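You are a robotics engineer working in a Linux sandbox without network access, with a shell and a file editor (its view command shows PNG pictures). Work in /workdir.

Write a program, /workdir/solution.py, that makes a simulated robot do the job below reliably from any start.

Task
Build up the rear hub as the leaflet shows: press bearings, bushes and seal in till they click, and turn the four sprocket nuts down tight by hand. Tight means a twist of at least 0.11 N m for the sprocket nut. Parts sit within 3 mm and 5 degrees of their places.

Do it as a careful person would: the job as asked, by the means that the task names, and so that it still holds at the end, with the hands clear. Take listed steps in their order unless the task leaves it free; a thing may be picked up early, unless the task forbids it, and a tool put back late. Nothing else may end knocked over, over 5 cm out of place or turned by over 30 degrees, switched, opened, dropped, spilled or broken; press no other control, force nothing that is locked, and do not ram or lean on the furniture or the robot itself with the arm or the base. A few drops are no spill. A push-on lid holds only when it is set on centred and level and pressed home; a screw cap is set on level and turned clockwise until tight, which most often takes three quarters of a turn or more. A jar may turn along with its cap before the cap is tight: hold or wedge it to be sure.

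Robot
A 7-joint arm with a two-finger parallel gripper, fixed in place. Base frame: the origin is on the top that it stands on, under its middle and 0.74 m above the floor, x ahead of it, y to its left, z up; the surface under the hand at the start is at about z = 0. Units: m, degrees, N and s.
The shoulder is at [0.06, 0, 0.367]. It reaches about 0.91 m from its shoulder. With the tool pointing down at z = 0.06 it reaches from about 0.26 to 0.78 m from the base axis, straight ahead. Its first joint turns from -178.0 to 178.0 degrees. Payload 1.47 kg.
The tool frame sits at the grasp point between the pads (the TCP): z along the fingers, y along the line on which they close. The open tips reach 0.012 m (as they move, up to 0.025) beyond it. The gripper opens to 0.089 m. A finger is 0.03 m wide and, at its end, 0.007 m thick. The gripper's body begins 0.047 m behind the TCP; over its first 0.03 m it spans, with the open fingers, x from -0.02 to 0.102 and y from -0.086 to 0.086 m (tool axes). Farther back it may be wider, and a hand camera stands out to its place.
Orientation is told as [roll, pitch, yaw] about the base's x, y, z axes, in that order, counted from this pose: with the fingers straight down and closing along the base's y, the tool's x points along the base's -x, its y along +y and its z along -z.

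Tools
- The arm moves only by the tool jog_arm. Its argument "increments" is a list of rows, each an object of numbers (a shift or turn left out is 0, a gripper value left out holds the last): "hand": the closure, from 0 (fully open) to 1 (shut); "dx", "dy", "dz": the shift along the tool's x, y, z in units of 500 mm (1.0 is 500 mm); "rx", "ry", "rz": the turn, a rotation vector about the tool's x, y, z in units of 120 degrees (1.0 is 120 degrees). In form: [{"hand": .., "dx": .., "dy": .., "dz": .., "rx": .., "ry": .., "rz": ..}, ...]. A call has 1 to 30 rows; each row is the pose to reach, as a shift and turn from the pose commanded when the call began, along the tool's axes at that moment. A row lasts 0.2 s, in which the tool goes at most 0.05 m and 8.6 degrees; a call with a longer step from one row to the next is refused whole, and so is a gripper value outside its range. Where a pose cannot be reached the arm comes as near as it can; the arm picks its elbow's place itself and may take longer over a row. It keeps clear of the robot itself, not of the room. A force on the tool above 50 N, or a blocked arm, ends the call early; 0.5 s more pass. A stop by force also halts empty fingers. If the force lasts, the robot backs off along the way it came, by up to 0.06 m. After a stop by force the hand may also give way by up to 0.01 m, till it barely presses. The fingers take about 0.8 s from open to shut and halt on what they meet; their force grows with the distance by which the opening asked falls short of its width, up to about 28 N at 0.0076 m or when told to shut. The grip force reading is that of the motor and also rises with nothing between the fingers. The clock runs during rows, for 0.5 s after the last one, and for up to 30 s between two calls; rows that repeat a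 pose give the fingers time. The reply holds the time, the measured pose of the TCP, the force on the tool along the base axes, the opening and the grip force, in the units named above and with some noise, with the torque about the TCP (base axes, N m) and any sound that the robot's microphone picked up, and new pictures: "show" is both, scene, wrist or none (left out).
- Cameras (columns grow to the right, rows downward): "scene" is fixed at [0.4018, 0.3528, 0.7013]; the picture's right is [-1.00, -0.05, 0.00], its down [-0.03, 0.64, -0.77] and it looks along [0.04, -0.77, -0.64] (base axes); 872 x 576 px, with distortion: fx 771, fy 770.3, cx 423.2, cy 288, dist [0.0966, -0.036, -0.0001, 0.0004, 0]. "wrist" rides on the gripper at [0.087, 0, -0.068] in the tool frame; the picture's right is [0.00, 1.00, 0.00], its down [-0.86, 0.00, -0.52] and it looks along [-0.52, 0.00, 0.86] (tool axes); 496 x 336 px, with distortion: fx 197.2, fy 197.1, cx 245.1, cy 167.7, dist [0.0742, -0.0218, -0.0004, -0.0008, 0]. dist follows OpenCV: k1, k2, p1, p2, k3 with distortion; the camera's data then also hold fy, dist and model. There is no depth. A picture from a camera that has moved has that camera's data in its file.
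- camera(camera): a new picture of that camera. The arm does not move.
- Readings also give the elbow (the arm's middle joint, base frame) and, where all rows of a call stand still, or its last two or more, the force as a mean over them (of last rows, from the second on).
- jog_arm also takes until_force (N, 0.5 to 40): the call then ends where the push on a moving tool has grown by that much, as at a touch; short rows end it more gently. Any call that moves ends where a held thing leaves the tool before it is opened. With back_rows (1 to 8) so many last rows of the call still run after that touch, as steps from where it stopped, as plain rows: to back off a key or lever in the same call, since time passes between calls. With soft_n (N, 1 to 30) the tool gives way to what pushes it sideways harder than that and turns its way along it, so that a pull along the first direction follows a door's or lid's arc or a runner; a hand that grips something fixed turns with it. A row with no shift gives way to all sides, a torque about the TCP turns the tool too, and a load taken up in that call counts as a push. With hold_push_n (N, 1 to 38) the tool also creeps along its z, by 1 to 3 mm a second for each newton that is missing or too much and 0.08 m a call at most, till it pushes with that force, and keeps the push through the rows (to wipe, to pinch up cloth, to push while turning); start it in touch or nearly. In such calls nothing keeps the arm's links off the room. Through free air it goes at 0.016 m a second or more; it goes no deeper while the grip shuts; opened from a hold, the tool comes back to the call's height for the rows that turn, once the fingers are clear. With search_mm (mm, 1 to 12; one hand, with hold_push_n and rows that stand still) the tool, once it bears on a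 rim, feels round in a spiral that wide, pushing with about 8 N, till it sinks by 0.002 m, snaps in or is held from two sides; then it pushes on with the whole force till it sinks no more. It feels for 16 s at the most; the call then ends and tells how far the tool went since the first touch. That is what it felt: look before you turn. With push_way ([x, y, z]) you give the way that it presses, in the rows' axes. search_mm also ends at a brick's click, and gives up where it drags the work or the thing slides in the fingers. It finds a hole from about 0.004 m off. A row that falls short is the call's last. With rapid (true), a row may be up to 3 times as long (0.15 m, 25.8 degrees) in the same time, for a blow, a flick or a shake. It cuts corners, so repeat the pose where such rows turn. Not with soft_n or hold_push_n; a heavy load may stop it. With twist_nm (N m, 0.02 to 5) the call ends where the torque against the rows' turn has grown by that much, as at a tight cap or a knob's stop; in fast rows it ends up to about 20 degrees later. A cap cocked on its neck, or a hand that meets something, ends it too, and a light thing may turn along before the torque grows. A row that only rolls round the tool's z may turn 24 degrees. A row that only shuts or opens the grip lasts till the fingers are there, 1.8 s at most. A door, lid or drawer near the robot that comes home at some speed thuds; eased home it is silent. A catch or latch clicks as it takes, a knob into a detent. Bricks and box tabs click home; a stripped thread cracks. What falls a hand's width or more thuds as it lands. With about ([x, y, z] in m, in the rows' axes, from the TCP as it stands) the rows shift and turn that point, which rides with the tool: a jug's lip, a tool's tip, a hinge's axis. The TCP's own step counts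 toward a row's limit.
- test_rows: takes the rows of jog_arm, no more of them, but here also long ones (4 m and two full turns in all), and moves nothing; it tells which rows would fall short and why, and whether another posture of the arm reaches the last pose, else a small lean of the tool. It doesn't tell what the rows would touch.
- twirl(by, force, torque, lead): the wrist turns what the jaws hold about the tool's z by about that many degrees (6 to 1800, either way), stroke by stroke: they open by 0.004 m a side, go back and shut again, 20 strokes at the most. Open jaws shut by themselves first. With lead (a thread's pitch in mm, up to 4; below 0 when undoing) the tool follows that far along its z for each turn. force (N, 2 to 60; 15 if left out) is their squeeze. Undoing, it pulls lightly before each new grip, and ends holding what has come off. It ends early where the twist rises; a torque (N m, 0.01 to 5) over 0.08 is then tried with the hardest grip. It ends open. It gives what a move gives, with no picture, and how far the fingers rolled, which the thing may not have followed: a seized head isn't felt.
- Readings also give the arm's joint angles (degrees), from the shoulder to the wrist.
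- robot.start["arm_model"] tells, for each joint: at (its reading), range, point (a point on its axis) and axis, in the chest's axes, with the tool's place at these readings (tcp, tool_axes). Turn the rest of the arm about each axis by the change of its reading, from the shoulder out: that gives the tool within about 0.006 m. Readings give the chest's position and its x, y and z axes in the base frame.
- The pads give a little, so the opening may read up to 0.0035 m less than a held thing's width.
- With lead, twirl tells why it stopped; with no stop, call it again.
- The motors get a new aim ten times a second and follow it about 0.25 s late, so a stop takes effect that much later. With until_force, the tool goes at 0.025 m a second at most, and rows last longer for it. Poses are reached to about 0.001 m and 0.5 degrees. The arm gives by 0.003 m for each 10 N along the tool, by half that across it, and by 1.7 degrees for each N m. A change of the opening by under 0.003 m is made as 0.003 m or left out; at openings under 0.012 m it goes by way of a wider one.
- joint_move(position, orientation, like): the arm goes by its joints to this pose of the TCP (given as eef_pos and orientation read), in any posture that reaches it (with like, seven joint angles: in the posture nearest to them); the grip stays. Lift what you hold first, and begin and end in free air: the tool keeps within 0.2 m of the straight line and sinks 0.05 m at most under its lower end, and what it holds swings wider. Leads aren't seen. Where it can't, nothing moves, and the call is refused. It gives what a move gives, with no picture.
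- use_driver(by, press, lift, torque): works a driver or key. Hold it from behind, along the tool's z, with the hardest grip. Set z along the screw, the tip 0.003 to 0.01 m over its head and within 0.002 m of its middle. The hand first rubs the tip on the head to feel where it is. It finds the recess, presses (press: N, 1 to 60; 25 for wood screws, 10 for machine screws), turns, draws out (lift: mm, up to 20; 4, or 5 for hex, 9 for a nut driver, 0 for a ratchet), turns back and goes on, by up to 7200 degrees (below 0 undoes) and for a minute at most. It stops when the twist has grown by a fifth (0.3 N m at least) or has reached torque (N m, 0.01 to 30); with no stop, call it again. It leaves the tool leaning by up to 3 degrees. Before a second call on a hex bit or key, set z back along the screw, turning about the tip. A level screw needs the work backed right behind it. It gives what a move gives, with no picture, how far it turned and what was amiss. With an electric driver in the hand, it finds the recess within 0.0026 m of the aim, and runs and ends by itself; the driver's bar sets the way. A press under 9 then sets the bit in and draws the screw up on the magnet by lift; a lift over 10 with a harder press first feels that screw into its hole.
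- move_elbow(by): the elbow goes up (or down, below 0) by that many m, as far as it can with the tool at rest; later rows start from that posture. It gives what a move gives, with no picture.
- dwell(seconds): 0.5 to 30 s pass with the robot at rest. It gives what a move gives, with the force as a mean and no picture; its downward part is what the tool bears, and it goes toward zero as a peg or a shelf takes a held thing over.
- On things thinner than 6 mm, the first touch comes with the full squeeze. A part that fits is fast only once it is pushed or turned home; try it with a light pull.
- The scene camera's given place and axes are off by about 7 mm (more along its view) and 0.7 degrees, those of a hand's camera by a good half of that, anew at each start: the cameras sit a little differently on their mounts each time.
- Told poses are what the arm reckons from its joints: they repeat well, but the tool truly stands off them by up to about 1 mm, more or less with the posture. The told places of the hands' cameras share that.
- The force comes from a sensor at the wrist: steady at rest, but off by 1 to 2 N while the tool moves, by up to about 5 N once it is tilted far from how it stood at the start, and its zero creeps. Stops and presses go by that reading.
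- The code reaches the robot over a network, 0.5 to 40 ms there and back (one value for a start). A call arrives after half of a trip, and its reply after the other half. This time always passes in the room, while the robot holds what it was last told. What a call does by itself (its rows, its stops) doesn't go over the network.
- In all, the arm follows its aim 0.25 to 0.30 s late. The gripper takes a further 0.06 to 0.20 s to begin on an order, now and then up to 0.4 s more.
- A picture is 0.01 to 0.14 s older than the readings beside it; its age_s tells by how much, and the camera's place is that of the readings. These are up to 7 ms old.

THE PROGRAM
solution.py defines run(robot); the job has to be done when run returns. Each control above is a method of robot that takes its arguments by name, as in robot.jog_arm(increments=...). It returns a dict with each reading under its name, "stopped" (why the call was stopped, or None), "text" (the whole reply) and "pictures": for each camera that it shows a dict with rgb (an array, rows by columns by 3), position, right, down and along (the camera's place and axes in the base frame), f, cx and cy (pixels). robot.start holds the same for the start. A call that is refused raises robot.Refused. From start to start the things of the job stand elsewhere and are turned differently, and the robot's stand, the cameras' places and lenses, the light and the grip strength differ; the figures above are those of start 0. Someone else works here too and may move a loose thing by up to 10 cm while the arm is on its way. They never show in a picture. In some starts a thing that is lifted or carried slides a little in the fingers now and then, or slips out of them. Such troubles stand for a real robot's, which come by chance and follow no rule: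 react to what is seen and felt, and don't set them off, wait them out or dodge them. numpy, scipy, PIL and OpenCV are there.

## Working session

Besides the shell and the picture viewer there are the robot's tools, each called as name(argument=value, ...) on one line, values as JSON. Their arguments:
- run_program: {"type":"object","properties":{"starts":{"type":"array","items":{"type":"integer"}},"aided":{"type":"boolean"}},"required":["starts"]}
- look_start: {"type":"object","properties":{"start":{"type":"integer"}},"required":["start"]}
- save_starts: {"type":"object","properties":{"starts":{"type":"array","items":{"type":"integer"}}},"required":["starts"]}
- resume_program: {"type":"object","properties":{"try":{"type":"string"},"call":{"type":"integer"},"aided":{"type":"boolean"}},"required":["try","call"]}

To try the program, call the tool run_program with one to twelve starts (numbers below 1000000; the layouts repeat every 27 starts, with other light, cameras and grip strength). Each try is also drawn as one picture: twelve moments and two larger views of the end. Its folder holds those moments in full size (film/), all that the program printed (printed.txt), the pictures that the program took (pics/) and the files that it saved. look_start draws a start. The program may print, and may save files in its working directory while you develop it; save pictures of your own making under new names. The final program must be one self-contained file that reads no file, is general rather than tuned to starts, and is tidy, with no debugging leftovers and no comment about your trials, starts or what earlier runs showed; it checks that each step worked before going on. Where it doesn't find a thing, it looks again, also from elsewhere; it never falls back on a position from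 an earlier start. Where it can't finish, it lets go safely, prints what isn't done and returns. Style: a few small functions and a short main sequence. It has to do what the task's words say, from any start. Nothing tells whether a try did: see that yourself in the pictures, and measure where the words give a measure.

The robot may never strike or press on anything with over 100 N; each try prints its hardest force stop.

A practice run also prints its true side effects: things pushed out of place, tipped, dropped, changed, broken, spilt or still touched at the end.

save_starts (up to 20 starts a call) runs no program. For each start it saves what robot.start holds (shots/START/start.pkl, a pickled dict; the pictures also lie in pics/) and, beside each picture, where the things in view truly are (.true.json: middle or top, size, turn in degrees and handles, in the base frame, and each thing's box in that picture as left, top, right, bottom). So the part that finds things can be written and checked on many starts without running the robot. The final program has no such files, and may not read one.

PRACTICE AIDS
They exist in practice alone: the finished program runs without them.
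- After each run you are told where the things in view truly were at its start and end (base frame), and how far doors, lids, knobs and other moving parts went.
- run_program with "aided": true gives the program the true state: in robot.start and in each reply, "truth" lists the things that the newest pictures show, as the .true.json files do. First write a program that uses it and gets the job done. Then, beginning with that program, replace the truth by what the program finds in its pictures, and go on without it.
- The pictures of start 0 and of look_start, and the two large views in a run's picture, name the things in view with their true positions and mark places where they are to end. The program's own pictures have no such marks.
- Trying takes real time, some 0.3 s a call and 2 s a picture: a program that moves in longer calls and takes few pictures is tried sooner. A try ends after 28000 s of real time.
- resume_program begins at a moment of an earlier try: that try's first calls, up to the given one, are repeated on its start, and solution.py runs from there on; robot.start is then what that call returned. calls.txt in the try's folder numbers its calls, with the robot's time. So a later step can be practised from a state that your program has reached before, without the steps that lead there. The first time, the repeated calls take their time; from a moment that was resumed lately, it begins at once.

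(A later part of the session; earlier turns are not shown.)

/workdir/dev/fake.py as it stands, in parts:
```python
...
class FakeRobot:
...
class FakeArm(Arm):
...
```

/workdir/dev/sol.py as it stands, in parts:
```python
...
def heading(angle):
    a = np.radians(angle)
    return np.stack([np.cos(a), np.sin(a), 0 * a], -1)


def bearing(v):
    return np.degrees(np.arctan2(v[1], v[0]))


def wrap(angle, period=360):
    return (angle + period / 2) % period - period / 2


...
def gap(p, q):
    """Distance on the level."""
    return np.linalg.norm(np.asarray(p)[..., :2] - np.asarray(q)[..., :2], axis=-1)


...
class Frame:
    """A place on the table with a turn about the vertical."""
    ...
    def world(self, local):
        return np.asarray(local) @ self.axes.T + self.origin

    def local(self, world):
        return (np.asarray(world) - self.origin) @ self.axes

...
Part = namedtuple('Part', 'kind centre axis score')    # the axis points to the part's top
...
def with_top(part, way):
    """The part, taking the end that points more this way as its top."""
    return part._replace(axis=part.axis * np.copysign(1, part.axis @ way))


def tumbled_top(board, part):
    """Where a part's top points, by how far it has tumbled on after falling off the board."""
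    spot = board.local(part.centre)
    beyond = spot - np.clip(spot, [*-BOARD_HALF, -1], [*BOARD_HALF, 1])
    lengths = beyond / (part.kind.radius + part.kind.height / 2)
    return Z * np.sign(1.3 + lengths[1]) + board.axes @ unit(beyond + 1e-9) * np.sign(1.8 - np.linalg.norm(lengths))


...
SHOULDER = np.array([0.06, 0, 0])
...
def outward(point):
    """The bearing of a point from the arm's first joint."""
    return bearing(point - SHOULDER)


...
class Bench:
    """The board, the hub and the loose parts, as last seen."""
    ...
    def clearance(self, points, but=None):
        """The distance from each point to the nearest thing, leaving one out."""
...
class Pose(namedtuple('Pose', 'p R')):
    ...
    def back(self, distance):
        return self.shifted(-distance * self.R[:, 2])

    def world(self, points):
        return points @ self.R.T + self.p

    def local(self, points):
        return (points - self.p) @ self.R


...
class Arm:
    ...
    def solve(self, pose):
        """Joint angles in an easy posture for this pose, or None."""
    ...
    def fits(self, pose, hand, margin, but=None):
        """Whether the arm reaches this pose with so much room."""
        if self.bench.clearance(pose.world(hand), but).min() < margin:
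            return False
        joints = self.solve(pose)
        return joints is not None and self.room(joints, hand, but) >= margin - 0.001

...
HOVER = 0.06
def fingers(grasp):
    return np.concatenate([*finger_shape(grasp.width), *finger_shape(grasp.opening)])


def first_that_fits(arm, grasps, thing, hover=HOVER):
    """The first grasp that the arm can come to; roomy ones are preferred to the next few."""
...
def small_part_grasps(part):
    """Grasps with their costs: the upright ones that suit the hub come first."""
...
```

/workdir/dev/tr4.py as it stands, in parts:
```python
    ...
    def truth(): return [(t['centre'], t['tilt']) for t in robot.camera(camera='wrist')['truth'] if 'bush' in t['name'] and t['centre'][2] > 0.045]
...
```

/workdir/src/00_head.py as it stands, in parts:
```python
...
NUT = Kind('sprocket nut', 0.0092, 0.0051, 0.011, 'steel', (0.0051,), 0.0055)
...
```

```bash
cd /workdir; cat src/35_arm.py src/40_plan.py
```

```text
# ---------------------------------------------------------------- the arm

DOWN = np.diag([-1.0, 1.0, -1.0])


class Pose(namedtuple('Pose', 'p R')):
    """The TCP's place and the tool's axes."""

    def shifted(self, shift):
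        return Pose(self.p + shift, self.R)

    def back(self, distance):
        return self.shifted(-distance * self.R[:, 2])

    def world(self, points):
        return points @ self.R.T + self.p

    def local(self, points):
        return (points - self.p) @ self.R


def tool_axes(facing, tilt=0):
    """The camera's side points to this bearing, and the fingers lean that way from straight down."""
    return turn(Z, facing + 180) @ DOWN @ turn(Y, tilt)


class Arm:
    """The robot's controls in terms of poses in the base frame."""

    def __init__(self, robot, bench):
        self.robot, self.bench, self.load, self.clicks = robot, bench, None, 0
        model, chest = robot.start['arm_model'], np.array(robot.start['chest position'])
        self.home, self.limits = np.array(model['at']), np.array(model['range'])
        self.pivots, self.axles = np.array(model['point']) + chest, unit(np.array(model['axis']))
        self.tool = Pose(np.array(model['tcp']) + chest, np.array(model['tool_axes']).T)
        self.note(robot.start)

    def note(self, reply, aim=None):
        """Takes in the readings, and the pose that is now commanded if the call went through."""
        self.reply, self.width, self.joints = reply, reply['width'], np.array(reply['joint angles'])
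        self.pose = Pose(np.array(reply['eef_pos']),
                         Rotation.from_euler('xyz', reply['orientation'], degrees=True).as_matrix() @ DOWN)
        self.aim = aim if aim and not reply['stopped'] else self.pose
        self.clicks += 'snap' in str(reply.get('heard'))
        if reply.get('heard'): log('HEARD', reply['heard'])  # DEBUG

    @property
    def tips(self):
        """The height of the fingertips when they point straight down."""
        return self.pose.p[2] - tip_reach(self.width)

    def forward(self, joints):
        """The tool's pose, and a point on each joint's axis and its direction."""
        whole, shift, pivots, axles = np.eye(3), np.zeros(3), [], []
        for pivot, axle, spin in zip(self.pivots, self.axles, turn(self.axles, (joints - self.home)[:, None])):
            pivots.append(whole @ pivot + shift)
            axles.append(whole @ axle)
            shift, whole = shift + whole @ (pivot - spin @ pivot), whole @ spin
        return Pose(whole @ self.tool.p + shift, whole @ self.tool.R), np.array(pivots), np.array(axles)

    def solve(self, pose):
        """Joint angles in an easy posture for this pose, or None."""
        ahead = outward(pose.back(0.15).p)
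        joints = np.array([ahead, 20, 0, 115, 0, 45, wrap(ahead - bearing(pose.R[:, 1]) - 90)])
        ease = np.array([1, 1, 0.3, 1, 0.8, 1, 1])
        for _ in range(30):
            now, pivots, axles = self.forward(joints)
            error = np.r_[pose.p - now.p, 0.3 * Rotation.from_matrix(pose.R @ now.R.T).as_rotvec()]
            if error @ error < 1e-7:
                easy = 30 < joints[3] < 176 and np.all(np.abs(joints[[2, 4, 6]]) < [45, 115, 165])
                return joints if easy else None
            slopes = np.r_[np.cross(axles, now.p - pivots).T, 0.3 * axles.T] * ease
            step = slopes.T @ np.linalg.solve(slopes @ slopes.T + (1e-5 + 0.1 * error @ error) * np.eye(6), error)
            joints = np.clip(joints + np.degrees(ease * step), *(self.limits + [3, -3]).T)
        return None

    def room(self, joints, hand, but=None):
        """The least clearance of the forearm, the gripper's body and these points of the hand."""
        pose, pivots, _ = self.forward(joints)
        forearm = np.r_[np.linspace(pivots[3], pivots[5], 6), np.linspace(pivots[5], pose.back(0.27).p, 3)]
        points = np.concatenate([forearm, pose.world(BODY_SHAPE), pose.world(hand)])
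        margins = np.repeat([0.055, 0.004, 0], [len(forearm), len(BODY_SHAPE), len(hand)])
        return (self.bench.clearance(points, but) - margins).min()

    def hand(self):
        return np.concatenate([*finger_shape(self.width), *([] if self.load is None else [self.load])])

    def fits(self, pose, hand, margin, but=None):
        """Whether the arm reaches this pose with so much room."""
        if self.bench.clearance(pose.world(hand), but).min() < margin:
            return False
        joints = self.solve(pose)
        return joints is not None and self.room(joints, hand, but) >= margin - 0.001

    def raised(self, pose, height):
        """A reachable pose over this one, at least so high."""
        inward = heading(outward(pose.p)) * np.sign(0.45 - gap(pose.p, SHOULDER))
        above = (pose.shifted(max(height - pose.p[2], 0) * Z + pull * inward) for pull in np.arange(0, 0.13, 0.02))
        return next((p for p in above if self.solve(p) is not None), None)

    def is_clear(self, route, margin):
        """Whether there is so much room all along a route, except just where it begins and ends."""
        hand = self.hand()
        path = np.concatenate([np.linspace(start, end, int(np.abs(end - start).max() / 3) + 6)
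                               for start, end in zip(route, route[1:])])
        rooms = np.array([self.room(joints, hand) for joints in path])
        leeway = [rooms[end] - 0.002 + 0.001 * np.abs(path - path[end]).max(1) for end in (0, -1)]
        return np.all(rooms >= np.minimum(margin, np.minimum(*leeway)))

    def travel(self, goal):
        """Goes to a pose by the joints, as high on the way as it takes to pass everything."""
        for margin, height in product((0.02, 0.005), (0, 0.12, 0.16, 0.2, 0.25, 0.32)):
            stops = [self.raised(end, height) for end in (self.pose, goal) if end.p[2] < height - 0.01] + [goal]
            route = [None if stop is None else self.solve(stop) for stop in stops]
            if all(joints is not None for joints in route) and self.is_clear([self.joints] + route, margin):
                try:
                    for stop, joints in zip(stops, route):
                        self.swing(stop, joints)
                    return
                except self.robot.Refused as refusal:
                    log('refused', refusal, stop.p, joints)  # DEBUG
                    continue
        raise Lost('there is no clear way for the arm')

    def swing(self, pose, joints):
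        angles = Rotation.from_matrix(pose.R @ DOWN).as_euler('xyz', degrees=True)
        self.note(self.robot.joint_move(position=pose.p.tolist(), orientation=angles.tolist(), like=joints.tolist()),
                  pose)
        if np.abs(self.joints - joints).max() > 8 or self.reply['stopped']: log('posture', joints, self.joints, self.reply['stopped'])  # DEBUG
        self.check_load()
        if np.linalg.norm(self.pose.p - pose.p) > 0.02:
            raise Lost('the arm was stopped on its way')

    def move(self, pose, step=0.025, **options):
        """Goes straight to a nearby pose; tells how far short of it the tool stopped."""
        shift = self.aim.local(pose.p)
        spin = Rotation.from_matrix(self.aim.R.T @ pose.R).as_rotvec(degrees=True)
        count = int(min(30, 1 + max(np.linalg.norm(shift) / step, np.linalg.norm(spin) / 8)))
        rows = [dict(zip(('dx', 'dy', 'dz', 'rx', 'ry', 'rz'), (np.r_[shift / 0.5, spin / 120] * share).tolist()))
                for share in np.arange(1, count + 1) / count]
        self.note(self.robot.jog_arm(increments=rows, **options), pose)
        if self.reply['stopped'] and not options: log('stopped', self.reply['stopped'])  # DEBUG
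        self.check_load()
        return np.linalg.norm(pose.p - self.pose.p)

    def feel(self, pose, force, step=0.005):
        """Goes gently toward a pose till the tool meets this force."""
        return self.move(pose, step, until_force=force)

    def search(self, force, reach):
        """Feels round for the hole under what is held, and pushes it in."""
        self.note(self.robot.jog_arm(increments=[{}] * 2, hold_push_n=force, search_mm=reach / MM,
                                     push_way=(-self.pose.R[2]).tolist()))
        self.check_load()

    def grip(self, width):
        self.load = None
        self.note(self.robot.jog_arm(increments=[{'hand': float(np.clip(1 - width / OPEN, 0, 1))}] * 2), self.aim)

    def hold(self, points):
        """Notes that the fingers now carry the thing that these points lie on."""
        self.load, self.held_width, self.held_force = self.pose.local(points), self.width, self.reply['finger_force']

    def check_load(self):
        if self.load is not None and (self.width < 0.6 * self.held_width or 'left the tool' in str(self.reply['stopped'])
                                      or self.reply['finger_force'] < 0.4 * self.held_force):
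            log('lost load', self.width, self.reply['finger_force'], self.pose.p, self.reply['text'][-300:])  # DEBUG
            self.load = None
            raise Lost('the part slipped out of the fingers')

    def lift(self, height):
        """Lifts what is held straight up, after sliding it out from under the robot's stand if need be."""
        hand, start = self.hand(), self.pose.shifted(0.009 * Z)
        slides = [0 * Z] + [far * heading(way) for far in (0.02, 0.04, 0.06, 0.08, 0.1) for way in range(0, 360, 20)]
        floor = min(0.004, self.bench.clearance(start.world(hand)).min() - 0.001)

        def is_free(slide):
            path = np.r_[np.linspace(0 * Z, slide, 5), np.linspace(slide, slide + height * Z, 8)]
            return all(self.bench.clearance(start.world(hand) + shift).min() > floor for shift in path)

        slide = next(filter(is_free, slides), 0 * Z)
        if slide.any():
            self.move(start)
            self.move(start.shifted(slide), step=0.012)
        self.move(self.raised(start.shifted(slide), start.p[2] + height) or start.shifted(slide + height * Z), step=0.012)


# ---------------------------------------------------------------- choosing grasps

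# A grasp, the opening before it, and the tilt at which to stand the part down (None: it can go straight in).
Grasp = namedtuple('Grasp', 'pose width opening set_tilt')
TILTS = np.arange(-35, 61, 5)
HOVER = 0.06


def fingers(grasp):
    return np.concatenate([*finger_shape(grasp.width), *finger_shape(grasp.opening)])


def first_that_fits(arm, grasps, thing, hover=HOVER):
    """The first grasp that the arm can come to; roomy ones are preferred to the next few."""
    reach = {}

    def can_reach(pose):
        key = tuple(pose.R.round(2).flat) + tuple((pose.p / 0.01).round())
        if key not in reach:
            reach[key] = arm.solve(pose) is not None and arm.solve(pose.back(hover)) is not None
        return reach[key]

    found = []
    for cost, grasp in sorted(grasps, key=lambda entry: entry[0]):
        if found and cost > min(total for total, _ in found):
            break
        hand = fingers(grasp)
        points = grasp.pose.world(hand)
        room = arm.bench.clearance(points, thing).min()
        way_in = (grasp.pose.back(share * hover) for share in (0, 0.3, 0.6, 1))
        if room > 0.0015 and can_reach(grasp.pose) and all(arm.fits(pose, hand, 0.0015, thing) for pose in way_in):
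            aside = arm.bench.clearance(points + 0.004 * Z, thing).min()
            found.append((cost + 1.5 * ramp(aside, 0.005, 0.0015), grasp))
    if not found:
        raise Lost('the fingers cannot get at the part')
    return min(found, key=lambda entry: entry[0])[1]


def covered_length(line, behind_tip, aside):
    """How much of a line of contact (tool frame) lies well on the pads when its middle is placed so."""
    across_tip, across_side = np.abs(unit(line)[[0, 2]])
    share = np.linspace(-0.475, 0.475, 20)
    x, back = aside + share * line[0], behind_tip - share * line[2]
    on_pad = (np.abs(x) < 0.015 - 0.003 * across_side) & (back > 0.0025 * across_tip) & (back < 0.028)
    return on_pad.mean() * np.linalg.norm(line)


def tipping_angle(kind):
    return np.degrees(np.arctan2(kind.radius, kind.height / 2))


def set_down_cost(held, width):
    """The best tilt of the tool to set a held part down at, upright or else lying, and its cost."""
    kind, angles = held.kind, np.radians(TILTS)
    up = np.c_[np.sin(angles), 0 * angles, -np.cos(angles)]
    lean = np.arccos((up @ held.axis).clip(-1, 1))
    bottom = up @ held.centre - kind.radius * np.sin(lean) - kind.height / 2 * np.abs(np.cos(lean))
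    drop = np.maximum(bottom + 0.015 * np.abs(up[:, 0]) - tip_reach(width) * up[:, 2] + MM, 0)
    lean = np.degrees(lean)
    cost = np.where(lean < 0.6 * tipping_angle(kind), (lean / 15) ** 2, 9 + np.abs(90 - lean) / 3)
    cost += drop / 0.002 + np.abs(TILTS - 5) / 50
    return TILTS[cost.argmin()], cost.min()


def small_part_grasps(part):
    """Grasps with their costs: the upright ones that suit the hub come first."""
    kind, ahead = part.kind, outward(part.centre)
    if stands(part):
        facings, tilts = ahead + steps(150, 15), [0, 10, 20, 30, 40, 50, 60, -15, -30]
    else:
        facings, tilts = bearing(part.axis) + np.arange(0, 360, 180 if abs(part.axis[2]) > 0.01 else 90), TILTS
    for facing, tilt in product(facings, tilts):
        axes = tool_axes(facing, tilt)
        axis = part.axis @ axes
        by_faces = abs(axis[1]) > 0.7
        width, line = (kind.height, 2 * kind.radius * Z) if by_faces else (2 * kind.radius, kind.height * axis)
        effort = abs(wrap(facing - ahead)) / 150 + abs(tilt) / 50
        nominal = kind.hold - kind.height / 2
        holds = product(steps(0.012, 0.003), [nominal, -0.006, -0.003, 0, 0.0015, 0.003, 0.0045, 0.006, 0.009, 0.012])
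        for aside, depth in holds:
            length = covered_length(line, depth, aside)
            if length < min(0.3 * kind.height, 0.008):
                continue
            centre = np.array([aside, 0, tip_reach(width) - depth])
            if axis[2] < -0.999 and tilt == 0 and aside == 0 and depth == nominal:
                set_tilt, cost = None, 0
            else:
                set_tilt, cost = set_down_cost(part._replace(centre=centre, axis=axis), width)
                cost += 4 + abs(aside) / 0.012 + 3 * ramp(length, min(kind.height, 0.014), 0)
            pose = Pose(part.centre - axes @ centre, axes)
            yield cost + effort, Grasp(pose, width, width + 0.013, set_tilt)
            yield cost + effort + 1, Grasp(pose, width, width + 0.007, set_tilt)


def carrier_grasps(frame):
    """By the boss, closing between the studs; the tool leans out where it is far."""
    for quarter, skew, tilt in product(range(4), (0, -12, 12), (0, 6, 12, 18, 24)):
        facing = frame.yaw + 90 * quarter + skew
        axes, aside = tool_axes(facing, tilt), -0.006 * ramp(tilt, 0, 18)
        corner = 0.0497 + (0.015 + aside) * np.sin(np.radians(tilt))
        pose = Pose(at_height(frame.origin, corner) - axes @ [aside, 0, tip_reach(0.058)], axes)
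        cost = tilt / 6 + abs(skew) / 12 + abs(wrap(facing - outward(frame.origin))) / 90
        yield cost, Grasp(pose, 0.058, 0.07, None)


def sprocket_grasps(frame):
    """By the wall, with one finger in the hole."""
    for side, way in product(range(0, 360, 15), (-90, 90)):
        p = frame.world(0.0505 * heading(side) + (0.0325 + tip_reach(0.05)) * Z)
        facing = frame.yaw + side + way
        cost = 20 * abs(gap(p, SHOULDER) - 0.45) + abs(wrap(side, 90)) / 45 + abs(wrap(facing - outward(p))) / 200
        yield cost, Grasp(Pose(p, tool_axes(facing)), 0.05, 0.062, None)


def viewpoints(target, side, distance):
    """Poses from which the wrist camera shows a target, those that see it from this side first."""
    options = []
    for swing, tilt in product(steps(150, 30), range(-30, 61, 10)):
        axes = tool_axes(outward(target) + swing, tilt)
        for up, right in product((0, 12, 24), (0, -20, 20)):
            ray = axes @ unit(turn(Y, up) @ SIGHT + np.tan(np.radians(right)) * Y)
            miss = np.degrees(np.arccos(np.clip(-ray @ unit(side), -1, 1)))
            cost = miss + abs(swing) / 10 + abs(up - 6) / 3 + abs(right) / 3 + abs(tilt - 10) / 10
            options.append((cost, Pose(target - distance * ray - axes @ CAMERA, axes)))
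    return [pose for _, pose in sorted(options, key=lambda option: option[0])]
```

```bash
cd /workdir; cat src/45_eyes.py src/60_main.py
```

```text
# ---------------------------------------------------------------- looking

def look_alikes(kind):
    return [other for other in KINDS if other.look == kind.look or {other.look, kind.look} == {'black', 'steel'}]


class Eyes:
    """Takes pictures with the wrist camera and keeps the bench up to date."""

    def __init__(self, arm):
        self.arm, self.bench, self.mount = arm, arm.bench, np.zeros(6)

    def view(self):
        """A picture from where the hand is, less what the hand and its load cover."""
        arm = self.arm
        reply = arm.robot.camera(camera='wrist')
        TRUTH[0] = reply.get('truth') or []; keep(reply['pictures']['wrist'], arm)  # DEBUG
        view = View(reply['pictures']['wrist'], self.mount)
        shapes = [finger[i:i + 30] for finger in finger_shape(arm.width) for i in range(0, len(finger) - 15, 15)]
        shapes += [block(0.03, 0.045, [0.045, 0.06])] + ([] if arm.load is None else [arm.load])
        view.blank(covered(view, [arm.pose.world(shape) for shape in shapes]))
        return view

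    def evidence(self, view, known=()):
        """What a picture shows beside the large things and these known parts."""
        drums = [d for piece in self.bench.pieces for d in piece.drums()] + [drum(0.02 * (X + Y), 0.135, 0, 0.06)]
        shapes = [drum_points(d) for d in drums] + [grid(*np.c_[STAND_LOW, STAND_HIGH])]
        evidence = Evidence(view, self.bench.board, covered(view, shapes) | (view.shown == 0))
        if known:
            evidence.forget(covered(view, [drum_points(drum_of(part)) for part in known], 0))
        return evidence

    def look(self, target, side=Z, distance=0.24, but=None):
        """A picture of a spot, from as near to this side as the arm can get a clear sight."""
        arm, hand = self.arm, self.arm.hand()
        for pose in viewpoints(target, side, distance):
            sight = np.linspace(pose.world(CAMERA), target, 12)[:-2]
            if self.bench.clearance(sight, but).min() > 0.005 and arm.fits(pose, hand, 0.03):
                arm.travel(pose)
                return self.view()
        raise Lost('the camera cannot be brought to a spot')

    def scan(self, row):
        """Pictures all along the board, at this distance from its middle line."""
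        targets = self.bench.board.world(grid(np.linspace(-0.3, 0.36, 6), [row], [BOARD_TOP]))
        views = []
        for target in sorted(targets, key=lambda t: gap(t, min(targets[[0, -1]], key=partial(gap, self.arm.pose.p)))):
            with suppress(Lost):
                views.append(self.look(target, Z + 0.25 * heading(outward(target)), 0.26))
        return views

    def first_sight_of_hub(self):
        hub = self.bench.hub
        for shift in (0, 0.08, -0.08):
            target = hub.top + shift * self.bench.board.axes[:, 0]
            view = self.look(target, Z + 0.6 * heading(outward(target)), 0.23, hub)
            match, frame, mount = find_hub_roughly(view, target)
            log('hub roughly', match, frame.pose, mount)  # DEBUG
            if match > 0.45:
                hub.frame, self.mount = frame, mount
                return view
        raise Trouble('the hub is not in sight')

    def get_bearings(self):
        """Calibrates the wrist camera on the hub and the board, and finds everything."""
        bench, hub = self.bench, self.bench.hub
        hub_views = [self.first_sight_of_hub()]
        for swing in (110, -110):
            axes = tool_axes(outward(hub.top) + swing)
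            self.arm.travel(Pose(hub.top - axes @ (CAMERA + 0.16 * SIGHT), axes))
            hub_views.append(self.view())
        views = self.scan(FRONT_ROW)
        frame, board, self.mount = calibrate(hub_views, views, hub.frame, bench.board, self.mount)
        log('calibrated', frame.pose, board.pose, self.mount)  # DEBUG
        bench.lay_out(board)
        bench.hub.frame = frame
        self.locate(bench.sprocket)
        self.locate(bench.carrier)
        self.take_stock(views)

    def take_stock(self, views):
        """Finds the loose small parts in these pictures; those seen before are taken to be the same way up."""
        bench = self.bench
        spots = bench.board.world(grid(steps(0.48, 0.003), steps(0.24, 0.003) - 0.08, [0]))
        spots = spots[np.maximum(STAND_LOW - spots, spots - STAND_HIGH)[:, :2].max(1) > 0]
        found, known = find_parts([self.evidence(view) for view in views], spots), bench.parts
        tops = [tumbled_top(bench.board, part) for part in found]
        moves = np.array([[gap(new.centre, old.centre) + 9 * (new.kind != old.kind) for old in known] for new in found])
        for i, j in zip(*linear_sum_assignment(np.sqrt(moves.reshape(len(found), len(known))))):
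            if moves[i, j] < 0.15:
                tops[i] = known[j].axis + found[i].centre - known[j].centre + 0.1 * Z
        bench.parts = [with_top(part, top) for part, top in zip(found, tops)]
        for part in self.bench.parts: log('  ', brief(part))  # DEBUG

    def survey(self, *rows):
        self.arm.grip(0)
        self.take_stock([view for row in rows for view in self.scan(row)])

    def confirm(self, piece):
        """Whether a picture from here shows a large thing about where it was; notes its exact place."""
        frame = piece.frame
        match, found = find_outline([self.view()], piece.outline, frame.origin, 0.01, frame.yaw + steps(6, 3))
        log('confirm', piece.name, match, (found.pose - frame.pose) * [1e3, 1e3, 1], 'yaw', found.yaw, true_near(found.origin, {'hub': 'rear hub', 'carrier': 'sprocket carrier'}.get(piece.name, 'gold')))  # DEBUG
        if match > GOOD_MATCH:
            piece.frame = found
        return match > GOOD_MATCH

    def locate(self, piece):
        """Searches for a large thing round where it was, from several sides if need be."""
        frame, ahead = piece.frame, outward(piece.top)
        for lean, way in ((0.3, 0), (0.5, 90), (0.5, -90), (0.5, 180)):
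            with suppress(Lost):
                view = self.look(piece.top, Z + lean * heading(ahead + way), 0.21, piece)
                match, found = find_outline([view], piece.outline, frame.origin, 0.12, frame.yaw + steps(45, 5))
                log('locate', piece.name, match, (found.pose - frame.pose) * [1e3, 1e3, 1], 'yaw', found.yaw, true_near(found.origin, {'hub': 'rear hub', 'carrier': 'sprocket carrier'}.get(piece.name, 'gold')))  # DEBUG
                if match > GOOD_MATCH:
                    piece.frame = found
                    return
        raise Trouble(f'the {piece.name} is not in sight')

    def refit(self, part, views):
        """The part as these pictures show it, or None where they do not; notes it on the bench."""
        self.bench.forget(part)
        evidence = [self.evidence(view, self.bench.parts) for view in views]
        seen = fit_part(evidence, look_alikes(part.kind), part.centre)
        if seen:
            seen = with_top(centred(seen, views[-1]) if stands(seen) else seen, part.axis + 0.1 * Z)
        log('refit', len(views), brief(seen), seen and ((seen.centre - part.centre) * 1e3).round(1), true_near((seen or part).centre))  # DEBUG
        self.bench.parts.append(seen or part)
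        return seen

    def side_views(self, part):
        """Two close pictures from different sides, to tell how a part lies or leans."""
        views = []
        for way in (60, -60):
            with suppress(Lost):
                views.append(self.look(part.centre, Z + 0.7 * heading(outward(part.centre) + way), 0.18, part))
        return views


# ---------------------------------------------------------------- the job

def see_board(robot):
    """The board's frame from the scene camera; the arm draws back if it is in the way."""
    picture = robot.start['pictures']['scene']
    for _ in range(3):
        board = find_board(View(picture))
        if board:
            return board
        picture = robot.jog_arm(increments=[{'dz': -0.05}, {'dz': -0.1}], show='scene')['pictures']['scene']
    raise Trouble('the board is not in sight')


def persist(step, hand):
    """Runs a step, anew after each mishap."""
    for attempt in range(8):
        try:
            if attempt:
                hand.recover()
            return step()
        except Lost as mishap:
            print('Again:', mishap)
            log('AGAIN', mishap)  # DEBUG
    raise Trouble('too many mishaps')


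def run(robot):
    robot = Counted(robot)  # DEBUG
    arm = Arm(robot, Bench(see_board(robot)))
    CLOCK[0] = arm  # DEBUG
    eyes = Eyes(arm)
    hand = Hand(arm, eyes)
    if not resumed(eyes):  # DEBUG
        arm.grip(0)
        eyes.get_bearings()
    fitter = Fitter(hand)
    if RESUME: fitter.sag = SAG  # DEBUG
    if TRIAL: return TRIAL(fitter)  # DEBUG
    todo = fitter.steps()
    del todo[:FIRST]  # DEBUG
    try:
        while todo:
            checkpoint(eyes, 15 - len(todo), todo[0][0])  # DEBUG
            persist(todo[0][1], hand)
            del todo[0]
    except Trouble as trouble:
        print(f'Stopped: {trouble}. Not done:', ', '.join(name for name, _ in todo))
        with suppress(Trouble):
            hand.let_go()
    for fault in fitter.faults:
        print('Not done:', fault)
    arm.move(arm.pose.shifted(0.05 * Z))
```

```bash
cd /workdir; cat src/50_skills.py
```

```text
# ---------------------------------------------------------------- handling

SEAL_GRIP = 0.040    # the seal is only lightly squeezed, so that it stays round
SLOW = 0.0005        # a row so short that a touch tilts nothing in the fingers
NUT_TORQUE = 0.18


def effort(part):
    return abs(gap(part.centre, SHOULDER) - 0.48) + (part.axis[2] < 0.999) + 0.3 * ramp(part.score, 0.6, 0.2)


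class Hand:
    """Picks things up and sets them down."""

    def __init__(self, arm, eyes):
        self.arm, self.eyes, self.bench = arm, eyes, arm.bench
        self.taken = None    # the thing in the fingers, as it stood
        self.taken_at = self.lifted_to = None

    def choose(self, kind):
        """The handiest loose part of a kind; looks over the table anew if none is known."""
        for rows in ([], [FRONT_ROW], [FRONT_ROW, BACK_ROW]):
            if rows:
                self.eyes.survey(*rows)
            parts = [part for part in self.bench.parts if part.kind == kind]
            if parts:
                return min(parts, key=effort)
        raise Trouble(f'no {kind.name} is in sight')

    def approach(self, part):
        """Brings the open hand over a part and looks again; gives the part as seen and its grasp."""
        kind, views = part.kind, []
        if not stands(part):
            views = self.eyes.side_views(part)
            part = self.eyes.refit(part, views)
        for _ in range(3):
            if part is None or part.kind != kind:
                break
            grasp = first_that_fits(self.arm, small_part_grasps(part), part)
            log('grasp', grasp.pose.local(part.centre), 'facing', wrap(bearing(grasp.pose.R[:, 1]) + 90 - outward(part.centre)), 'tilt', np.degrees(np.arcsin(grasp.pose.R[2, 0])), grasp.opening, grasp.set_tilt)  # DEBUG
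            self.arm.grip(grasp.opening)
            self.arm.travel(grasp.pose.back(HOVER))
            views.append(self.eyes.view())
            planned, part = part, self.eyes.refit(part, views[-1:])
            if part and len(views) > 1 and gap(part.centre, planned.centre) < 0.008:
                part = self.eyes.refit(part, views)
            if part and part.kind == kind and is_alike(part, planned):
                return part, grasp._replace(pose=grasp.pose.shifted(part.centre - planned.centre))
        raise Lost(f'the {kind.name} is not where it was')

    def close_on(self, grasp, squeeze=0.0):
        """Goes in from the hover and shuts the fingers; backs off unless they hold the right width."""
        arm = self.arm
        short = arm.feel(grasp.pose, 5)
        if short < 0.003:
            arm.grip(squeeze)
        log('closed', 'short', short, 'w', arm.width, arm.reply['finger_force'], arm.reply['force'])  # DEBUG
        if short < 0.003 and -0.007 < arm.width - grasp.width < 0.003 and arm.reply['finger_force'] > 2:
            return True
        arm.grip(grasp.opening)
        arm.move(grasp.pose.back(HOVER))
        return False

    def lift(self, thing, points):
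        self.taken, self.taken_at = thing, self.arm.pose
        self.bench.forget(thing)
        self.arm.hold(points)
        self.arm.lift(0.04)
        self.lifted_to = self.arm.pose

    def release(self, width):
        self.taken = None
        self.arm.grip(width)

    def fetch(self, kind):
        """Picks up a part of a kind, upright and held so that it can go straight in."""
        part = self.choose(kind)
        for _ in range(6):
            part, grasp = self.approach(part)
            if not self.close_on(grasp, SEAL_GRIP if kind is SEAL else 0):
                raise Lost(f'the fingers missed the {kind.name}')
            self.lift(part, drum_points(drum_of(part)))
            if grasp.set_tilt is None:
                return
            part = self.stand_down(grasp.set_tilt)
        raise Lost(f'the {kind.name} will not stand upright')

    def stand_down(self, tilt):
        """Sets the held part down on a free spot of the board, with the tool at this tilt; gives the part."""
        arm, kind = self.arm, self.taken.kind
        opening = max(arm.width, 2 * kind.radius) + 0.01
        hand = np.concatenate([*finger_shape(arm.width), *finger_shape(opening)])
        for spot, swing in product(self.bench.free_spots()[:40], (0, 45, -45, 90, -90)):
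            axes = tool_axes(outward(spot) + swing, tilt)
            lowest = (np.r_[arm.load, hand] @ axes[2]).min()
            pose = Pose(at_height(spot - axes @ arm.load.mean(0), BOARD_TOP - lowest), axes)
            if arm.fits(pose.shifted(0.01 * Z), hand, 0.009) and arm.solve(pose.back(0.04)) is not None:
                break
        else:
            raise Trouble('there is no free spot on the board')
        arm.travel(pose.shifted(0.025 * Z))
        short = arm.feel(pose.shifted(-0.008 * Z), 3)
        log('stood down', spot, 'swing', swing, 'short', short - 0.008, 'w', arm.width)  # DEBUG
        top = axes @ (self.taken.axis @ self.taken_at.R)
        upright = abs(top[2]) > np.cos(np.radians(tipping_angle(kind)))
        part = Part(kind, spot + (kind.height / 2 if upright else kind.radius) * Z,
                    unit(top * (Z if upright else X + Y)), 1)
        self.bench.parts.append(part)
        self.release(opening)
        arm.move(arm.pose.back(0.04), step=0.012)
        return part

    def fetch_piece(self, piece, grasps):
        """Picks up the carrier or the sprocket; gives the hand's pose in the piece's frame."""
        arm = self.arm
        for _ in range(4):
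            grasp, before = first_that_fits(arm, grasps(piece.frame), piece, 0.05), piece.frame
            arm.grip(grasp.opening)
            arm.travel(grasp.pose.back(0.05))
            if not self.eyes.confirm(piece):
                self.eyes.locate(piece)
            elif gap(piece.frame.origin, before.origin) < 0.003:
                if self.close_on(grasp._replace(pose=piece.frame.carry(before.relate(grasp.pose)))):
                    self.lift(piece, np.concatenate([drum_points(d) for d in piece.drums()]) + 0.006 * Z)
                    return piece.frame.relate(self.taken_at)
        raise Lost(f'the {piece.name} is not where it was')

    def put_back(self):
        """Sets the held carrier or sprocket down where it was lifted from."""
        arm, piece = self.arm, self.taken
        arm.travel(self.lifted_to)
        arm.feel(self.lifted_to.shifted(-0.06 * Z), 8)
        self.bench.pieces.append(piece)
        self.release(arm.width + 0.012)
        arm.move(arm.pose.back(0.05))

    def let_go(self):
        """Sets down what is held, or notes what has dropped; tells whether the bench is as noted."""
        is_piece = isinstance(self.taken, Piece)
        if self.arm.load is not None:
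            self.arm.lift(0.03)
            self.put_back() if is_piece else self.stand_down(0)
            return True
        if self.taken:
            (self.bench.pieces if is_piece else self.bench.parts).append(self.taken)
            self.release(self.arm.width)
        return is_piece

    def recover(self):
        if not self.let_go():
            self.eyes.survey(FRONT_ROW)


class Fitter:
    """Builds up the hub."""

    def __init__(self, hand):
        self.hand, self.arm, self.eyes, self.hub = hand, hand.arm, hand.eyes, hand.bench.hub
        self.sag = 0.0    # how much too high the arm reckons itself at the hub
        self.faults = []

    @property
    def tips(self):
        return self.arm.tips - self.sag

    def over(self, place, height, width=None):
        """The upright pose that puts the fingertips at this height over a place on the hub."""
        p = at_height(self.hub.frame.world(place), height + self.sag + tip_reach(width or self.arm.width))
        return Pose(p, tool_axes(outward(self.hub.top)))

    def hover(self, place):
        """Goes over a place on the hub and makes sure of where the hub stands."""
        for _ in range(3):
            hang = 0 if self.arm.load is None else self.arm.load[:, 2].max() - tip_reach(self.arm.width)
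            self.arm.travel(self.over(place, self.hub.bulk[-1][1] + max(hang + 0.015, 0.035)))
            if self.eyes.confirm(self.hub):
                return
            self.eyes.locate(self.hub)
        raise Lost('the hub is not where it was')

    def sink(self, height, force, step):
        """Feels straight down toward a height of the fingertips; tells how far over it they stop."""
        self.arm.feel(self.arm.aim.shifted((height - self.tips) * Z), force, step)
        return self.tips - height

    def insert(self, kind, place, rim, depth):
        """Feels a part so deep into the hole at a place on the hub, and lets go."""
        arm, at_rim = self.arm, rim + kind.height - kind.hold
        self.hand.fetch(kind)
        self.hover(place)
        arm.feel(self.over(place, at_rim + 0.003), 4)
        self.sink(at_rim - 0.003, 2, SLOW)
        log('lowered', kind.name, 'sunk', (at_rim - self.tips) * 1e3, said(arm.reply))  # DEBUG
        if self.tips < at_rim - 0.001:
            self.sink(at_rim - depth - 0.002, 3, max(depth / 12, SLOW))
            log('  on, short', (self.tips - at_rim + depth) * 1e3, said(arm.reply))  # DEBUG
        if self.tips > at_rim - depth + 0.0013:
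            arm.search(3, 0.004)
            log('  searched, short', (self.tips - at_rim + depth) * 1e3, (arm.pose.p - self.over(place, rim).p)[:2] * 1e3, said(arm.reply))  # DEBUG
        self.eyes.confirm(copy.copy(self.hub))  # DEBUG
        if abs(self.tips - at_rim + depth) > 0.0018:
            raise Lost(f'the {kind.name} does not go in')
        self.hand.release(max(arm.width, 2 * kind.radius) + 0.008)

    def take_out(self, kind, place, rim):
        """Lifts out a part that has jammed in its hole, if it still stands out of it."""
        width = 2 * kind.radius
        self.rise()
        self.arm.grip(width + 0.014)
        if self.hand.close_on(Grasp(self.over(place, rim + 0.001, width), width, width + 0.014, 0)):
            part = Part(kind, at_height(self.arm.pose.p, rim + 0.002), Z, 1)
            self.hand.lift(part, drum_points(drum_of(part)))
            raise Lost(f'the {kind.name} went in askew')

    def rise(self):
        """Takes the empty fingers straight up, clear of the hub."""
        self.arm.move(self.arm.aim.shifted(max(self.hub.bulk[-1][1] + 0.009 - self.tips, 0) * Z))

    def touch(self, place, height, width=0.0):
        """Sets the fingertips lightly on a place of the hub; tells how far over this height they bear."""
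        self.rise()
        self.arm.grip(width)
        self.arm.move(self.over(place, self.hub.bulk[-1][1] + 0.009))
        self.sink(height - 0.004, 3, 2 * SLOW)
        log('touch', 'off', (self.tips - height) * 1e3, said(self.arm.reply))  # DEBUG
        return self.tips - height

    def press(self, force):
        self.sink(self.tips - 0.02, force, 0.002)
        log('press', force, self.tips, said(self.arm.reply))  # DEBUG

    def press_in(self, kind, place, rim, top):
        """Sets a part into its hole and presses it till it clicks; its top is then at this height."""
        clicks, width = self.arm.clicks, 0.02 if kind is SEAL else 0
        self.insert(kind, place, rim, kind.height - kind.hold)
        if self.touch(place, top, width) > 0.004:
            self.press(6)
        if self.tips > top + 0.004:
            self.take_out(kind, place, rim)
            self.touch(place, top, width)
        for force in (34, 38, 40):
            self.press(force)
            if self.arm.clicks > clicks:
                return self.rise()
        if self.tips > top + 0.002:
            raise Trouble(f'the {kind.name} does not go home')
        self.faults.append(f'a {kind.name} is in, but did not click')
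        self.rise()

    def mount(self, piece, grasps, rise, clear):
        """Lowers the carrier or the sprocket by so much from clear above the hub to this rise over its old height."""
        arm = self.arm
        arm.grip(0.06)
        self.hover(0 * Z)
        grip = self.hand.fetch_piece(piece, grasps)
        x, y, yaw = self.hub.frame.pose
        poses = [Frame(x, y, yaw + quarter).carry(grip).shifted((rise + self.sag) * Z) for quarter in range(0, 360, 90)]
        poses = [pose for pose in poses if all(arm.solve(pose.shifted(z * Z)) is not None for z in (0, clear))]
        seat = min(poses, key=lambda pose: np.abs(arm.solve(pose)[[2, 4, 6]]).sum())
        arm.travel(seat.shifted(clear * Z))
        self.eyes.view()  # DEBUG
        arm.feel(seat.shifted(-0.006 * Z), 10)
        log('mounted', piece.name, (arm.pose.p - seat.p) * 1e3, said(arm.reply))  # DEBUG
        for twist in (0, 1.5, -1.5):
            if arm.pose.p[2] > seat.p[2] + 0.003:
                arm.move(Pose(at_height(seat.p, arm.pose.p[2] + 0.002), turn(Z, twist) @ seat.R))
                arm.search(8, 0.004)
                log('searched', (arm.pose.p - seat.p) * 1e3, said(arm.reply))  # DEBUG
        if abs(arm.pose.p[2] - seat.p[2]) > 0.003:
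            raise Lost(f'the {piece.name} does not go on')
        self.hand.release(arm.width + 0.009)

    def fit_tube(self):
        self.hover(0 * Z)
        self.sag += self.touch(0.026 * X, HUB_TOP)
        self.rise()
        self.insert(TUBE, 0 * Z, BORE_TOP, BORE_TOP + TUBE.height - TUBE.hold - HUB_TOP)
        self.rise()

    def fit_carrier(self):
        self.mount(self.hand.bench.carrier, carrier_grasps, CARRIER_RISE, 0.04)
        self.hub.outline, self.hub.bulk = MOUNTED_OUTLINE, self.hub.bulk + [(0.065, 0.11), (0.057, 0.129)]
        self.rise()

    def fit_sprocket(self):
        self.mount(self.hand.bench.sprocket, sprocket_grasps, BOSS_TOP - 0.0325, 0.03)
        self.hub.outline, self.hub.bulk = WHEEL_OUTLINE, self.hub.bulk[:2] + [(0.077, 0.116), (0.062, 0.129)]
        for side in (0, 180):
            if self.touch(0.054 * heading(side), SPROCKET_TOP) > 0.002:
                raise Trouble('the sprocket does not lie flat')
        self.touch(0.02 * X, BOSS_TOP)  # DEBUG
        self.rise()

    def fit_nut(self, place):
        arm = self.arm
        self.insert(NUT, place, STUD_TOP, 0.0045)
        if QUICK: return self.rise()  # DEBUG
        for _ in range(6):
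            lead = np.clip((self.tips - BOSS_TOP - 0.0012) / MM / 3, 0.01, 1.5)
            arm.note(arm.robot.twirl(by=1080, torque=NUT_TORQUE, lead=float(lead)))
            log('twirl', self.tips, arm.joints, arm.reply['moment'], said(arm.reply))  # DEBUG
            if arm.reply['stopped']:
                break
        self.touch(place, SPROCKET_TOP + NUT.height, 0.009)
        self.rise()

    def fit_collar(self):
        self.insert(COLLAR, 0 * Z, BOSS_TOP, BOSS_TOP - BLUE_TOP)
        self.hub.bulk = self.hub.bulk + [(0.015, 0.137)]
        self.touch(0 * Z, COLLAR_TOP)
        self.press(10)
        self.rise()

    def steps(self):
        pockets, studs = ([radius * heading(45 + 90 * i) for i in range(4)] for radius in (POCKET_CIRCLE, STUD_CIRCLE))
        return [('spacer tube', self.fit_tube),
                ('orange bearing', partial(self.press_in, ORANGE, 0 * Z, HUB_TOP, HUB_TOP)),
                *[('drive bush', partial(self.press_in, BUSH, place, HUB_TOP, BUSH_TOP)) for place in pockets],
                ('carrier', self.fit_carrier),
                ('blue bearing', partial(self.press_in, BLUE, 0 * Z, BOSS_TOP, BLUE_TOP)),
                ('dust seal', partial(self.press_in, SEAL, 0 * Z, BOSS_TOP, BOSS_TOP)),
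                ('sprocket', self.fit_sprocket),
                *[('sprocket nut', partial(self.fit_nut, place)) for place in studs],
                ('axle collar', self.fit_collar)]
```

```bash
cd /workdir; cat dev/build.sh dev/t_dry.py dev/fake.py dev/lg.sh dev/crop.py; cat dev/t_why2.py
```

```text
#!/bin/bash
# usage: build.sh ['extra python lines']  -> dev/sol.py (plain) and solution.py (with extras)
cat /workdir/src/[0-9]*.py > /workdir/dev/sol.py
if [ $# -gt 0 ]; then (cat /workdir/dev/sol.py; echo; echo "$1") > /workdir/solution.py; fi
from fake import *
import traceback
def dry(k):
    T,B=truth(k); b=Bench(B); arm=FakeArm(FakeRobot(k),b); msgs=[]
    g=lambda n:[t for t in T if n in t['name']][0]
    for p,n in ((b.hub,'rear hub'),(b.carrier,'sprocket carrier'),(b.sprocket,'gold')): p.frame=Frame(*g(n)['centre'][:2],g(n)['yaw'])
    for t in T:
        if t['name'] in NAMES:
            kind=NAMES[t['name']]; c=np.array(t['centre']); tl=t['tilt']
            out=B.local(c); out=B.axes@unit(out-np.clip(out,[*-BOARD_HALF,-1],[*BOARD_HALF,1])+1e-9)
            ax=Z if tl in (0,180) else heading(t['yaw']+90) if tl==90 else np.cos(np.radians(tl))*Z+np.sin(np.radians(tl))*out
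            if tl in (0,180,90): c[2]=(BOARD_TOP if off_board(B,c)<0 else 0)+(kind.radius if tl==90 else kind.height/2)
            p=Part(kind,c,ax,1); p=with_top(p,tumbled_top(B,p)); b.parts.append(p)
            if tl in (0,180) and (p.axis[2]<0)!=(tl==180): msgs.append('WRONG TOP '+kind.name)
    class E(Eyes):
        def view(s): return None
        def confirm(s,p): return True
        def refit(s,p,v): return p
    eyes=E(arm); arm.reply=dict(arm.reply,finger_force=28,stopped=None)
    class H(Hand):
        def close_on(s,grasp,squeeze=0):
            arm.move(grasp.pose); arm.width=grasp.width
            if grasp.set_tilt is not None: msgs.append('%.0f>%d'%(np.degrees(np.arcsin(grasp.pose.R[2,0])),grasp.set_tilt))
            return True
    class F(Fitter):
        def insert(s,kind,place,rim,depth):
            n=len(msgs); s.hand.fetch(kind); s.hover(place); arm.move(s.over(place,rim+kind.height-kind.hold-depth)); s.hand.release(arm.width+.008)
            if len(msgs)>n: msgs.insert(n,'|'+kind.name.split()[1])
        def touch(s,*a): s.rise(); return 0
        def press(s,f): arm.clicks+=1
        def sink(s,*a): pass
        def press_in(s,kind,place,rim,top): s.insert(kind,place,rim,kind.height-kind.hold); s.rise()
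    def feel(pose,force,step=0): arm.move(pose.shifted(0.006*Z) if force==10 else pose.shifted(0.008*Z) if force==3 else pose); return 0
    arm.feel=feel; sol.QUICK=True
    f=F(H(arm,eyes)); t0=time.time()
    for name,step in f.steps():
        try: step()
        except Trouble as e: msgs.append('FAIL %s: %s [%s]'%(name,e,'>'.join(x.name for x in traceback.extract_tb(e.__traceback__)[2:]))); f.hand.release(0.03)
    return '%d (%.0fs) '%(k,time.time()-t0)+' '.join(msgs)
if __name__=='__main__':
    from multiprocessing import Pool
    for line in Pool(2).imap(dry,[int(a) for a in sys.argv[1:]] or range(27)): print(line,flush=True)
from data import *
import sol
sol.log=lambda *a: None
class FakeRobot:
    class Refused(Exception): pass
    def __init__(s,k): s.start=pickle.load(open('/workdir/shots/%d/start.pkl'%k,'rb'))
class FakeArm(Arm):
    trace=None
    def track(s,pose):
        j=s.joints.copy()
        for _ in range(40):
            now,piv,ax=s.forward(j); e=np.r_[pose.p-now.p,0.3*Rotation.from_matrix(pose.R@now.R.T).as_rotvec()]
            if e@e<1e-8: break
            J=np.r_[np.cross(ax,now.p-piv).T,0.3*ax.T]; j=np.clip(j+np.degrees(J.T@np.linalg.solve(J@J.T+1e-4*np.eye(6),e)),*s.limits.T)
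        return j
    def swing(s,pose,joints):
        if s.trace is not None: s.trace.append(('swing',pose.p,s.joints,joints))
        s.pose=s.aim=pose; s.joints=joints
    def move(s,pose,step=0.025,**o):
        if s.trace is not None: s.trace.append(('move',pose.p))
        s.joints=s.track(pose); s.pose=s.aim=pose; return 0
    def grip(s,w): s.load=None; s.width=max(w,0)
def from_state(run,n,k):
    mount,board,pieces,parts=pickle.load(open('/workdir/runs/%s/state%d.pkl'%(run,n),'rb'))
    b=Bench(Frame(*board)); b.pieces=[]
    for name,pose,outline,bulk in pieces: p=getattr(b,name); p.frame,p.outline,p.bulk=Frame(*pose),outline,bulk; b.pieces.append(p)
    b.parts=[Part(KINDS[p[0]],*p[1:]) for p in parts]
    return FakeArm(FakeRobot(k),b)
#!/bin/bash
# lg.sh run from to : compact log
awk -v a=${2:-0} -v b=${3:-99999} '$1>=a && $1<=b' /workdir/runs/$1/log.txt | sed -E 's/force: \[[^]]*\] \| //; s/ +/ /g; s/\[ /[/g; s/ \]/]/g; s/it sank and bears again, or is held from two sides/sank/; s/stop [0-9]+: force/F/; s/\| heard:.*//' | cut -c1-${W:-210}
import sys,pickle,numpy as np,cv2
sys.path.insert(0,'/workdir/dev')
from sol import *
def shots(run):
    f=open('/workdir/runs/%s/shots.pkl'%run,'rb'); out=[]
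    while True:
        try: out.append(pickle.load(f))
        except EOFError: return out
def crops(run,name,maxd=0.2,size=28,zoom=7):
    out=[]
    for s in shots(run):
        v=View(s)
        for t in s['truth']:
            if name in t['name']:
                c=np.array(t['centre']); d=np.linalg.norm(c-v.place); px=v.project(c)
                x,y=int(px.real),int(px.imag)
                if d<maxd and size<x<496-size and size<y<336-size and c[2]<0.05:
                    im=cv2.resize(np.uint8(s['rgb'])[y-size:y+size,x-size:x+size],None,fx=zoom*.6,fy=zoom*.6,interpolation=cv2.INTER_CUBIC)
                    im=np.uint8(255*(im/255)**0.6)
                    cv2.putText(im,'%.0fs t%s y%s'%(s['time'],t['tilt'],t['yaw']),(2,14),0,0.5,(255,255,0),1)
                    out.append(im)
    return out
def sheet(ims,path,n=6):
    ims=ims+[np.zeros_like(ims[0])]*(-len(ims)%n)
    cv2.imwrite(path,np.vstack([np.hstack(ims[i:i+n]) for i in range(0,len(ims),n)])[...,::-1])
if __name__=='__main__':
    sheet(crops(sys.argv[1],sys.argv[2],float(sys.argv[3]))[:24],'/workdir/dev/o.png')
from t_plan import *
B,A=world(0)
for t in (0,-15,-30):
  for rho in (.16,.18,.2,.22,.24,.26,.28,.7,.72,.74,.76):
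    print(t,rho,[(z,None if (q:=A.solve(Pose(SHOULDER+rho*heading(-60)+z*Z,tool_axes(-60,t)))) is None else q.round().astype(int)[[1,3,5]].tolist()) for z in (.03,.06,.1,.16,.22)])
```

```bash
cd /workdir; dev/build.sh; cd dev; cat > t_17.py <<'E'
from t_dry import *
k=17
T,B=truth(k); b=Bench(B); arm=FakeArm(FakeRobot(k),b)
g=lambda n:[t for t in T if n in t['name']][0]
for p,n in ((b.hub,'rear hub'),(b.carrier,'sprocket carrier'),(b.sprocket,'gold')): p.frame=Frame(*g(n)['centre'][:2],g(n)['yaw'])
b.pieces=[b.hub,b.battens]
for t in T:
    if 'nut' in t['name']:
        c=np.array(t['centre']); print(t['centre'],t['tilt'],t['yaw'],B.local(c),gap(c,SHOULDER),outward(c))
        if t['tilt']==90:
            kind=NUT; c[2]=kind.radius
            p=Part(kind,c,heading(t['yaw']+90),1); p=with_top(p,tumbled_top(B,p)); b.parts=[p]
            print(p, B.axes.T@p.axis)
            G=sorted(small_part_grasps(p),key=lambda e:e[0]); print(len(G))
            import collections; why=collections.Counter()
            for cost,gr in G:
                hand=fingers(gr); room=b.clearance(gr.pose.world(hand),p).min()
                key=(round(wrap(bearing(gr.pose.R[:,1])+90-outward(c))),round(np.degrees(np.arcsin(gr.pose.R[2,0]))))
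                if room<=0.0015: continue
                r='reach' if arm.solve(gr.pose) is None else 'hover' if arm.solve(gr.pose.back(HOVER)) is None else [arm.fits(gr.pose.back(s*HOVER),hand,0.0015,p) for s in (0,.3,.6,1)]
                why[key,str(r)]+=1
            for k_,v in sorted(why.items()): print(k_,v)
            try: print(first_that_fits(arm,small_part_grasps(p),p))
            except Lost as e: print(e)
E
python t_17.py
```

```text
[0.052, -0.28, 0.009] 90 -84.0 [-0.2651 -0.1671  0.009 ] 0.28011426240018555 -91.63657704161672
Part(kind=Kind(name='sprocket nut', radius=0.0092, bore=0.0051, height=0.011, look='steel', edges=(0.0051,), hold=0.0055), centre=array([ 0.052 , -0.28  ,  0.0092]), axis=array([-0.9945, -0.1045, -0.    ]), score=1) [-0.6289 -0.7775  0.    ]
9076
the fingers cannot get at the part
[0.167, -0.307, 0.024] 0 21.0 [-0.1647 -0.1048  0.024 ] 0.3251122882943676 -70.78480669447762
[0.115, -0.381, 0.006] 180 -108.0 [-0.1491 -0.1939  0.006 ] 0.3849493473172802 -81.78570111642357
[0.205, -0.355, 0.024] 0 -45.0 [-0.1039 -0.1119  0.024 ] 0.3834709897762802 -67.78240573048168
```

```bash
cd /workdir; grep -h "nut" runs/017_start17/log.txt | head -20; grep -h nut runs/011_start17/printed.txt | head; grep -h calibrated runs/017_start17/log.txt; cd dev; python - <<'E'
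from fake import *
T,B=truth(17); print(B.pose)
for k in range(27):
    T,B=truth(k)
    for t in T:
        if 'nut' in t['name'] and t['tilt'] not in (0,180): print(k,t['centre'],t['tilt'],t['yaw'],B.local(np.array(t['centre'])),wrap(t['yaw']+90-B.yaw),t['size'])
E
```

```text
  31.8    sprocket nut [ 0.0522 -0.281   0.0092] tilt 90 to 58 score 0.82
  31.8    sprocket nut [ 0.1148 -0.3814  0.0055] tilt 0 to 0 score 1.37
  31.8    sprocket nut [ 0.2053 -0.3551  0.0235] tilt 0 to 0 score 1.35
  31.8    sprocket nut [ 0.167  -0.3074  0.0235] tilt 0 to 0 score 0.80
  60.8 refit 1 sprocket nut [ 0.1153 -0.3809  0.0055] tilt 0 to 0 score 0.90 [0.5 0.5 0. ] [true et nut off [ 0.3  0.1 -0.5] tilt 180 yaw -108.0]
  60.8   centred [true et nut off [ 0.5 -0.1 -0.5] tilt 180 yaw -108.0]
  65.6 closed sprocket nut short 0.0007 w 0.0 22.3 [0.0, 0.0, 0.1]
  25.9 calibrated [ 0.3937 -0.3145 45.0549] [  0.3581  -0.3498 315.0574] [  2.1539   0.7363 -11.3588   0.109   -0.0902  -0.2228]
[  0.3576  -0.3494 -45.032 ]
3 [0.76, 0.114, 0.009] 90 1.0 [-0.191  -0.1656  0.009 ] -87.94363599459894 [0.017, 0.02, 0.011]
11 [0.31, 0.063, 0.009] 90 -133.0 [-0.2393 -0.1666  0.009 ] -92.18231649810055 [0.017, 0.02, 0.011]
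12 [0.504, -0.213, 0.009] 90 -178.0 [-0.0459 -0.166   0.009 ] -89.32140664016879 [0.017, 0.02, 0.011]
13 [-0.017, -0.276, 0.009] 90 131.0 [-0.2598 -0.1671  0.009 ] -93.12765112850212 [0.017, 0.02, 0.011]
17 [0.052, -0.28, 0.009] 90 -84.0 [-0.2651 -0.1671  0.009 ] 51.032020737824894 [0.017, 0.02, 0.011]
20 [0.365, -0.163, 0.009] 90 -176.0 [-0.135 -0.169  0.009] -86.0 [0.017, 0.02, 0.011]
21 [0.693, 0.105, 0.009] 90 -2.0 [-0.1345 -0.166   0.009 ] -90.54989814491654 [0.017, 0.02, 0.011]
```

```bash
cd /workdir/dev; sed -i 's/ax=Z if tl in (0,180) else heading(t\[.yaw.\]+90) if tl==90/ax=Z if tl in (0,180) else heading(t["yaw"]+90+(45 if k==17 and kind is NUT else 0)) if tl==90/' t_dry.py; python t_dry.py 17
```

```text
17 (38s) |bush 30>30 |seal 20>15 |nut 60>-30 35>-30 |nut -10>60
```

```bash
cd /workdir; dev/build.sh ''; python -c "import ast;ast.parse(open('solution.py').read())"
```

```text
(no output)
```

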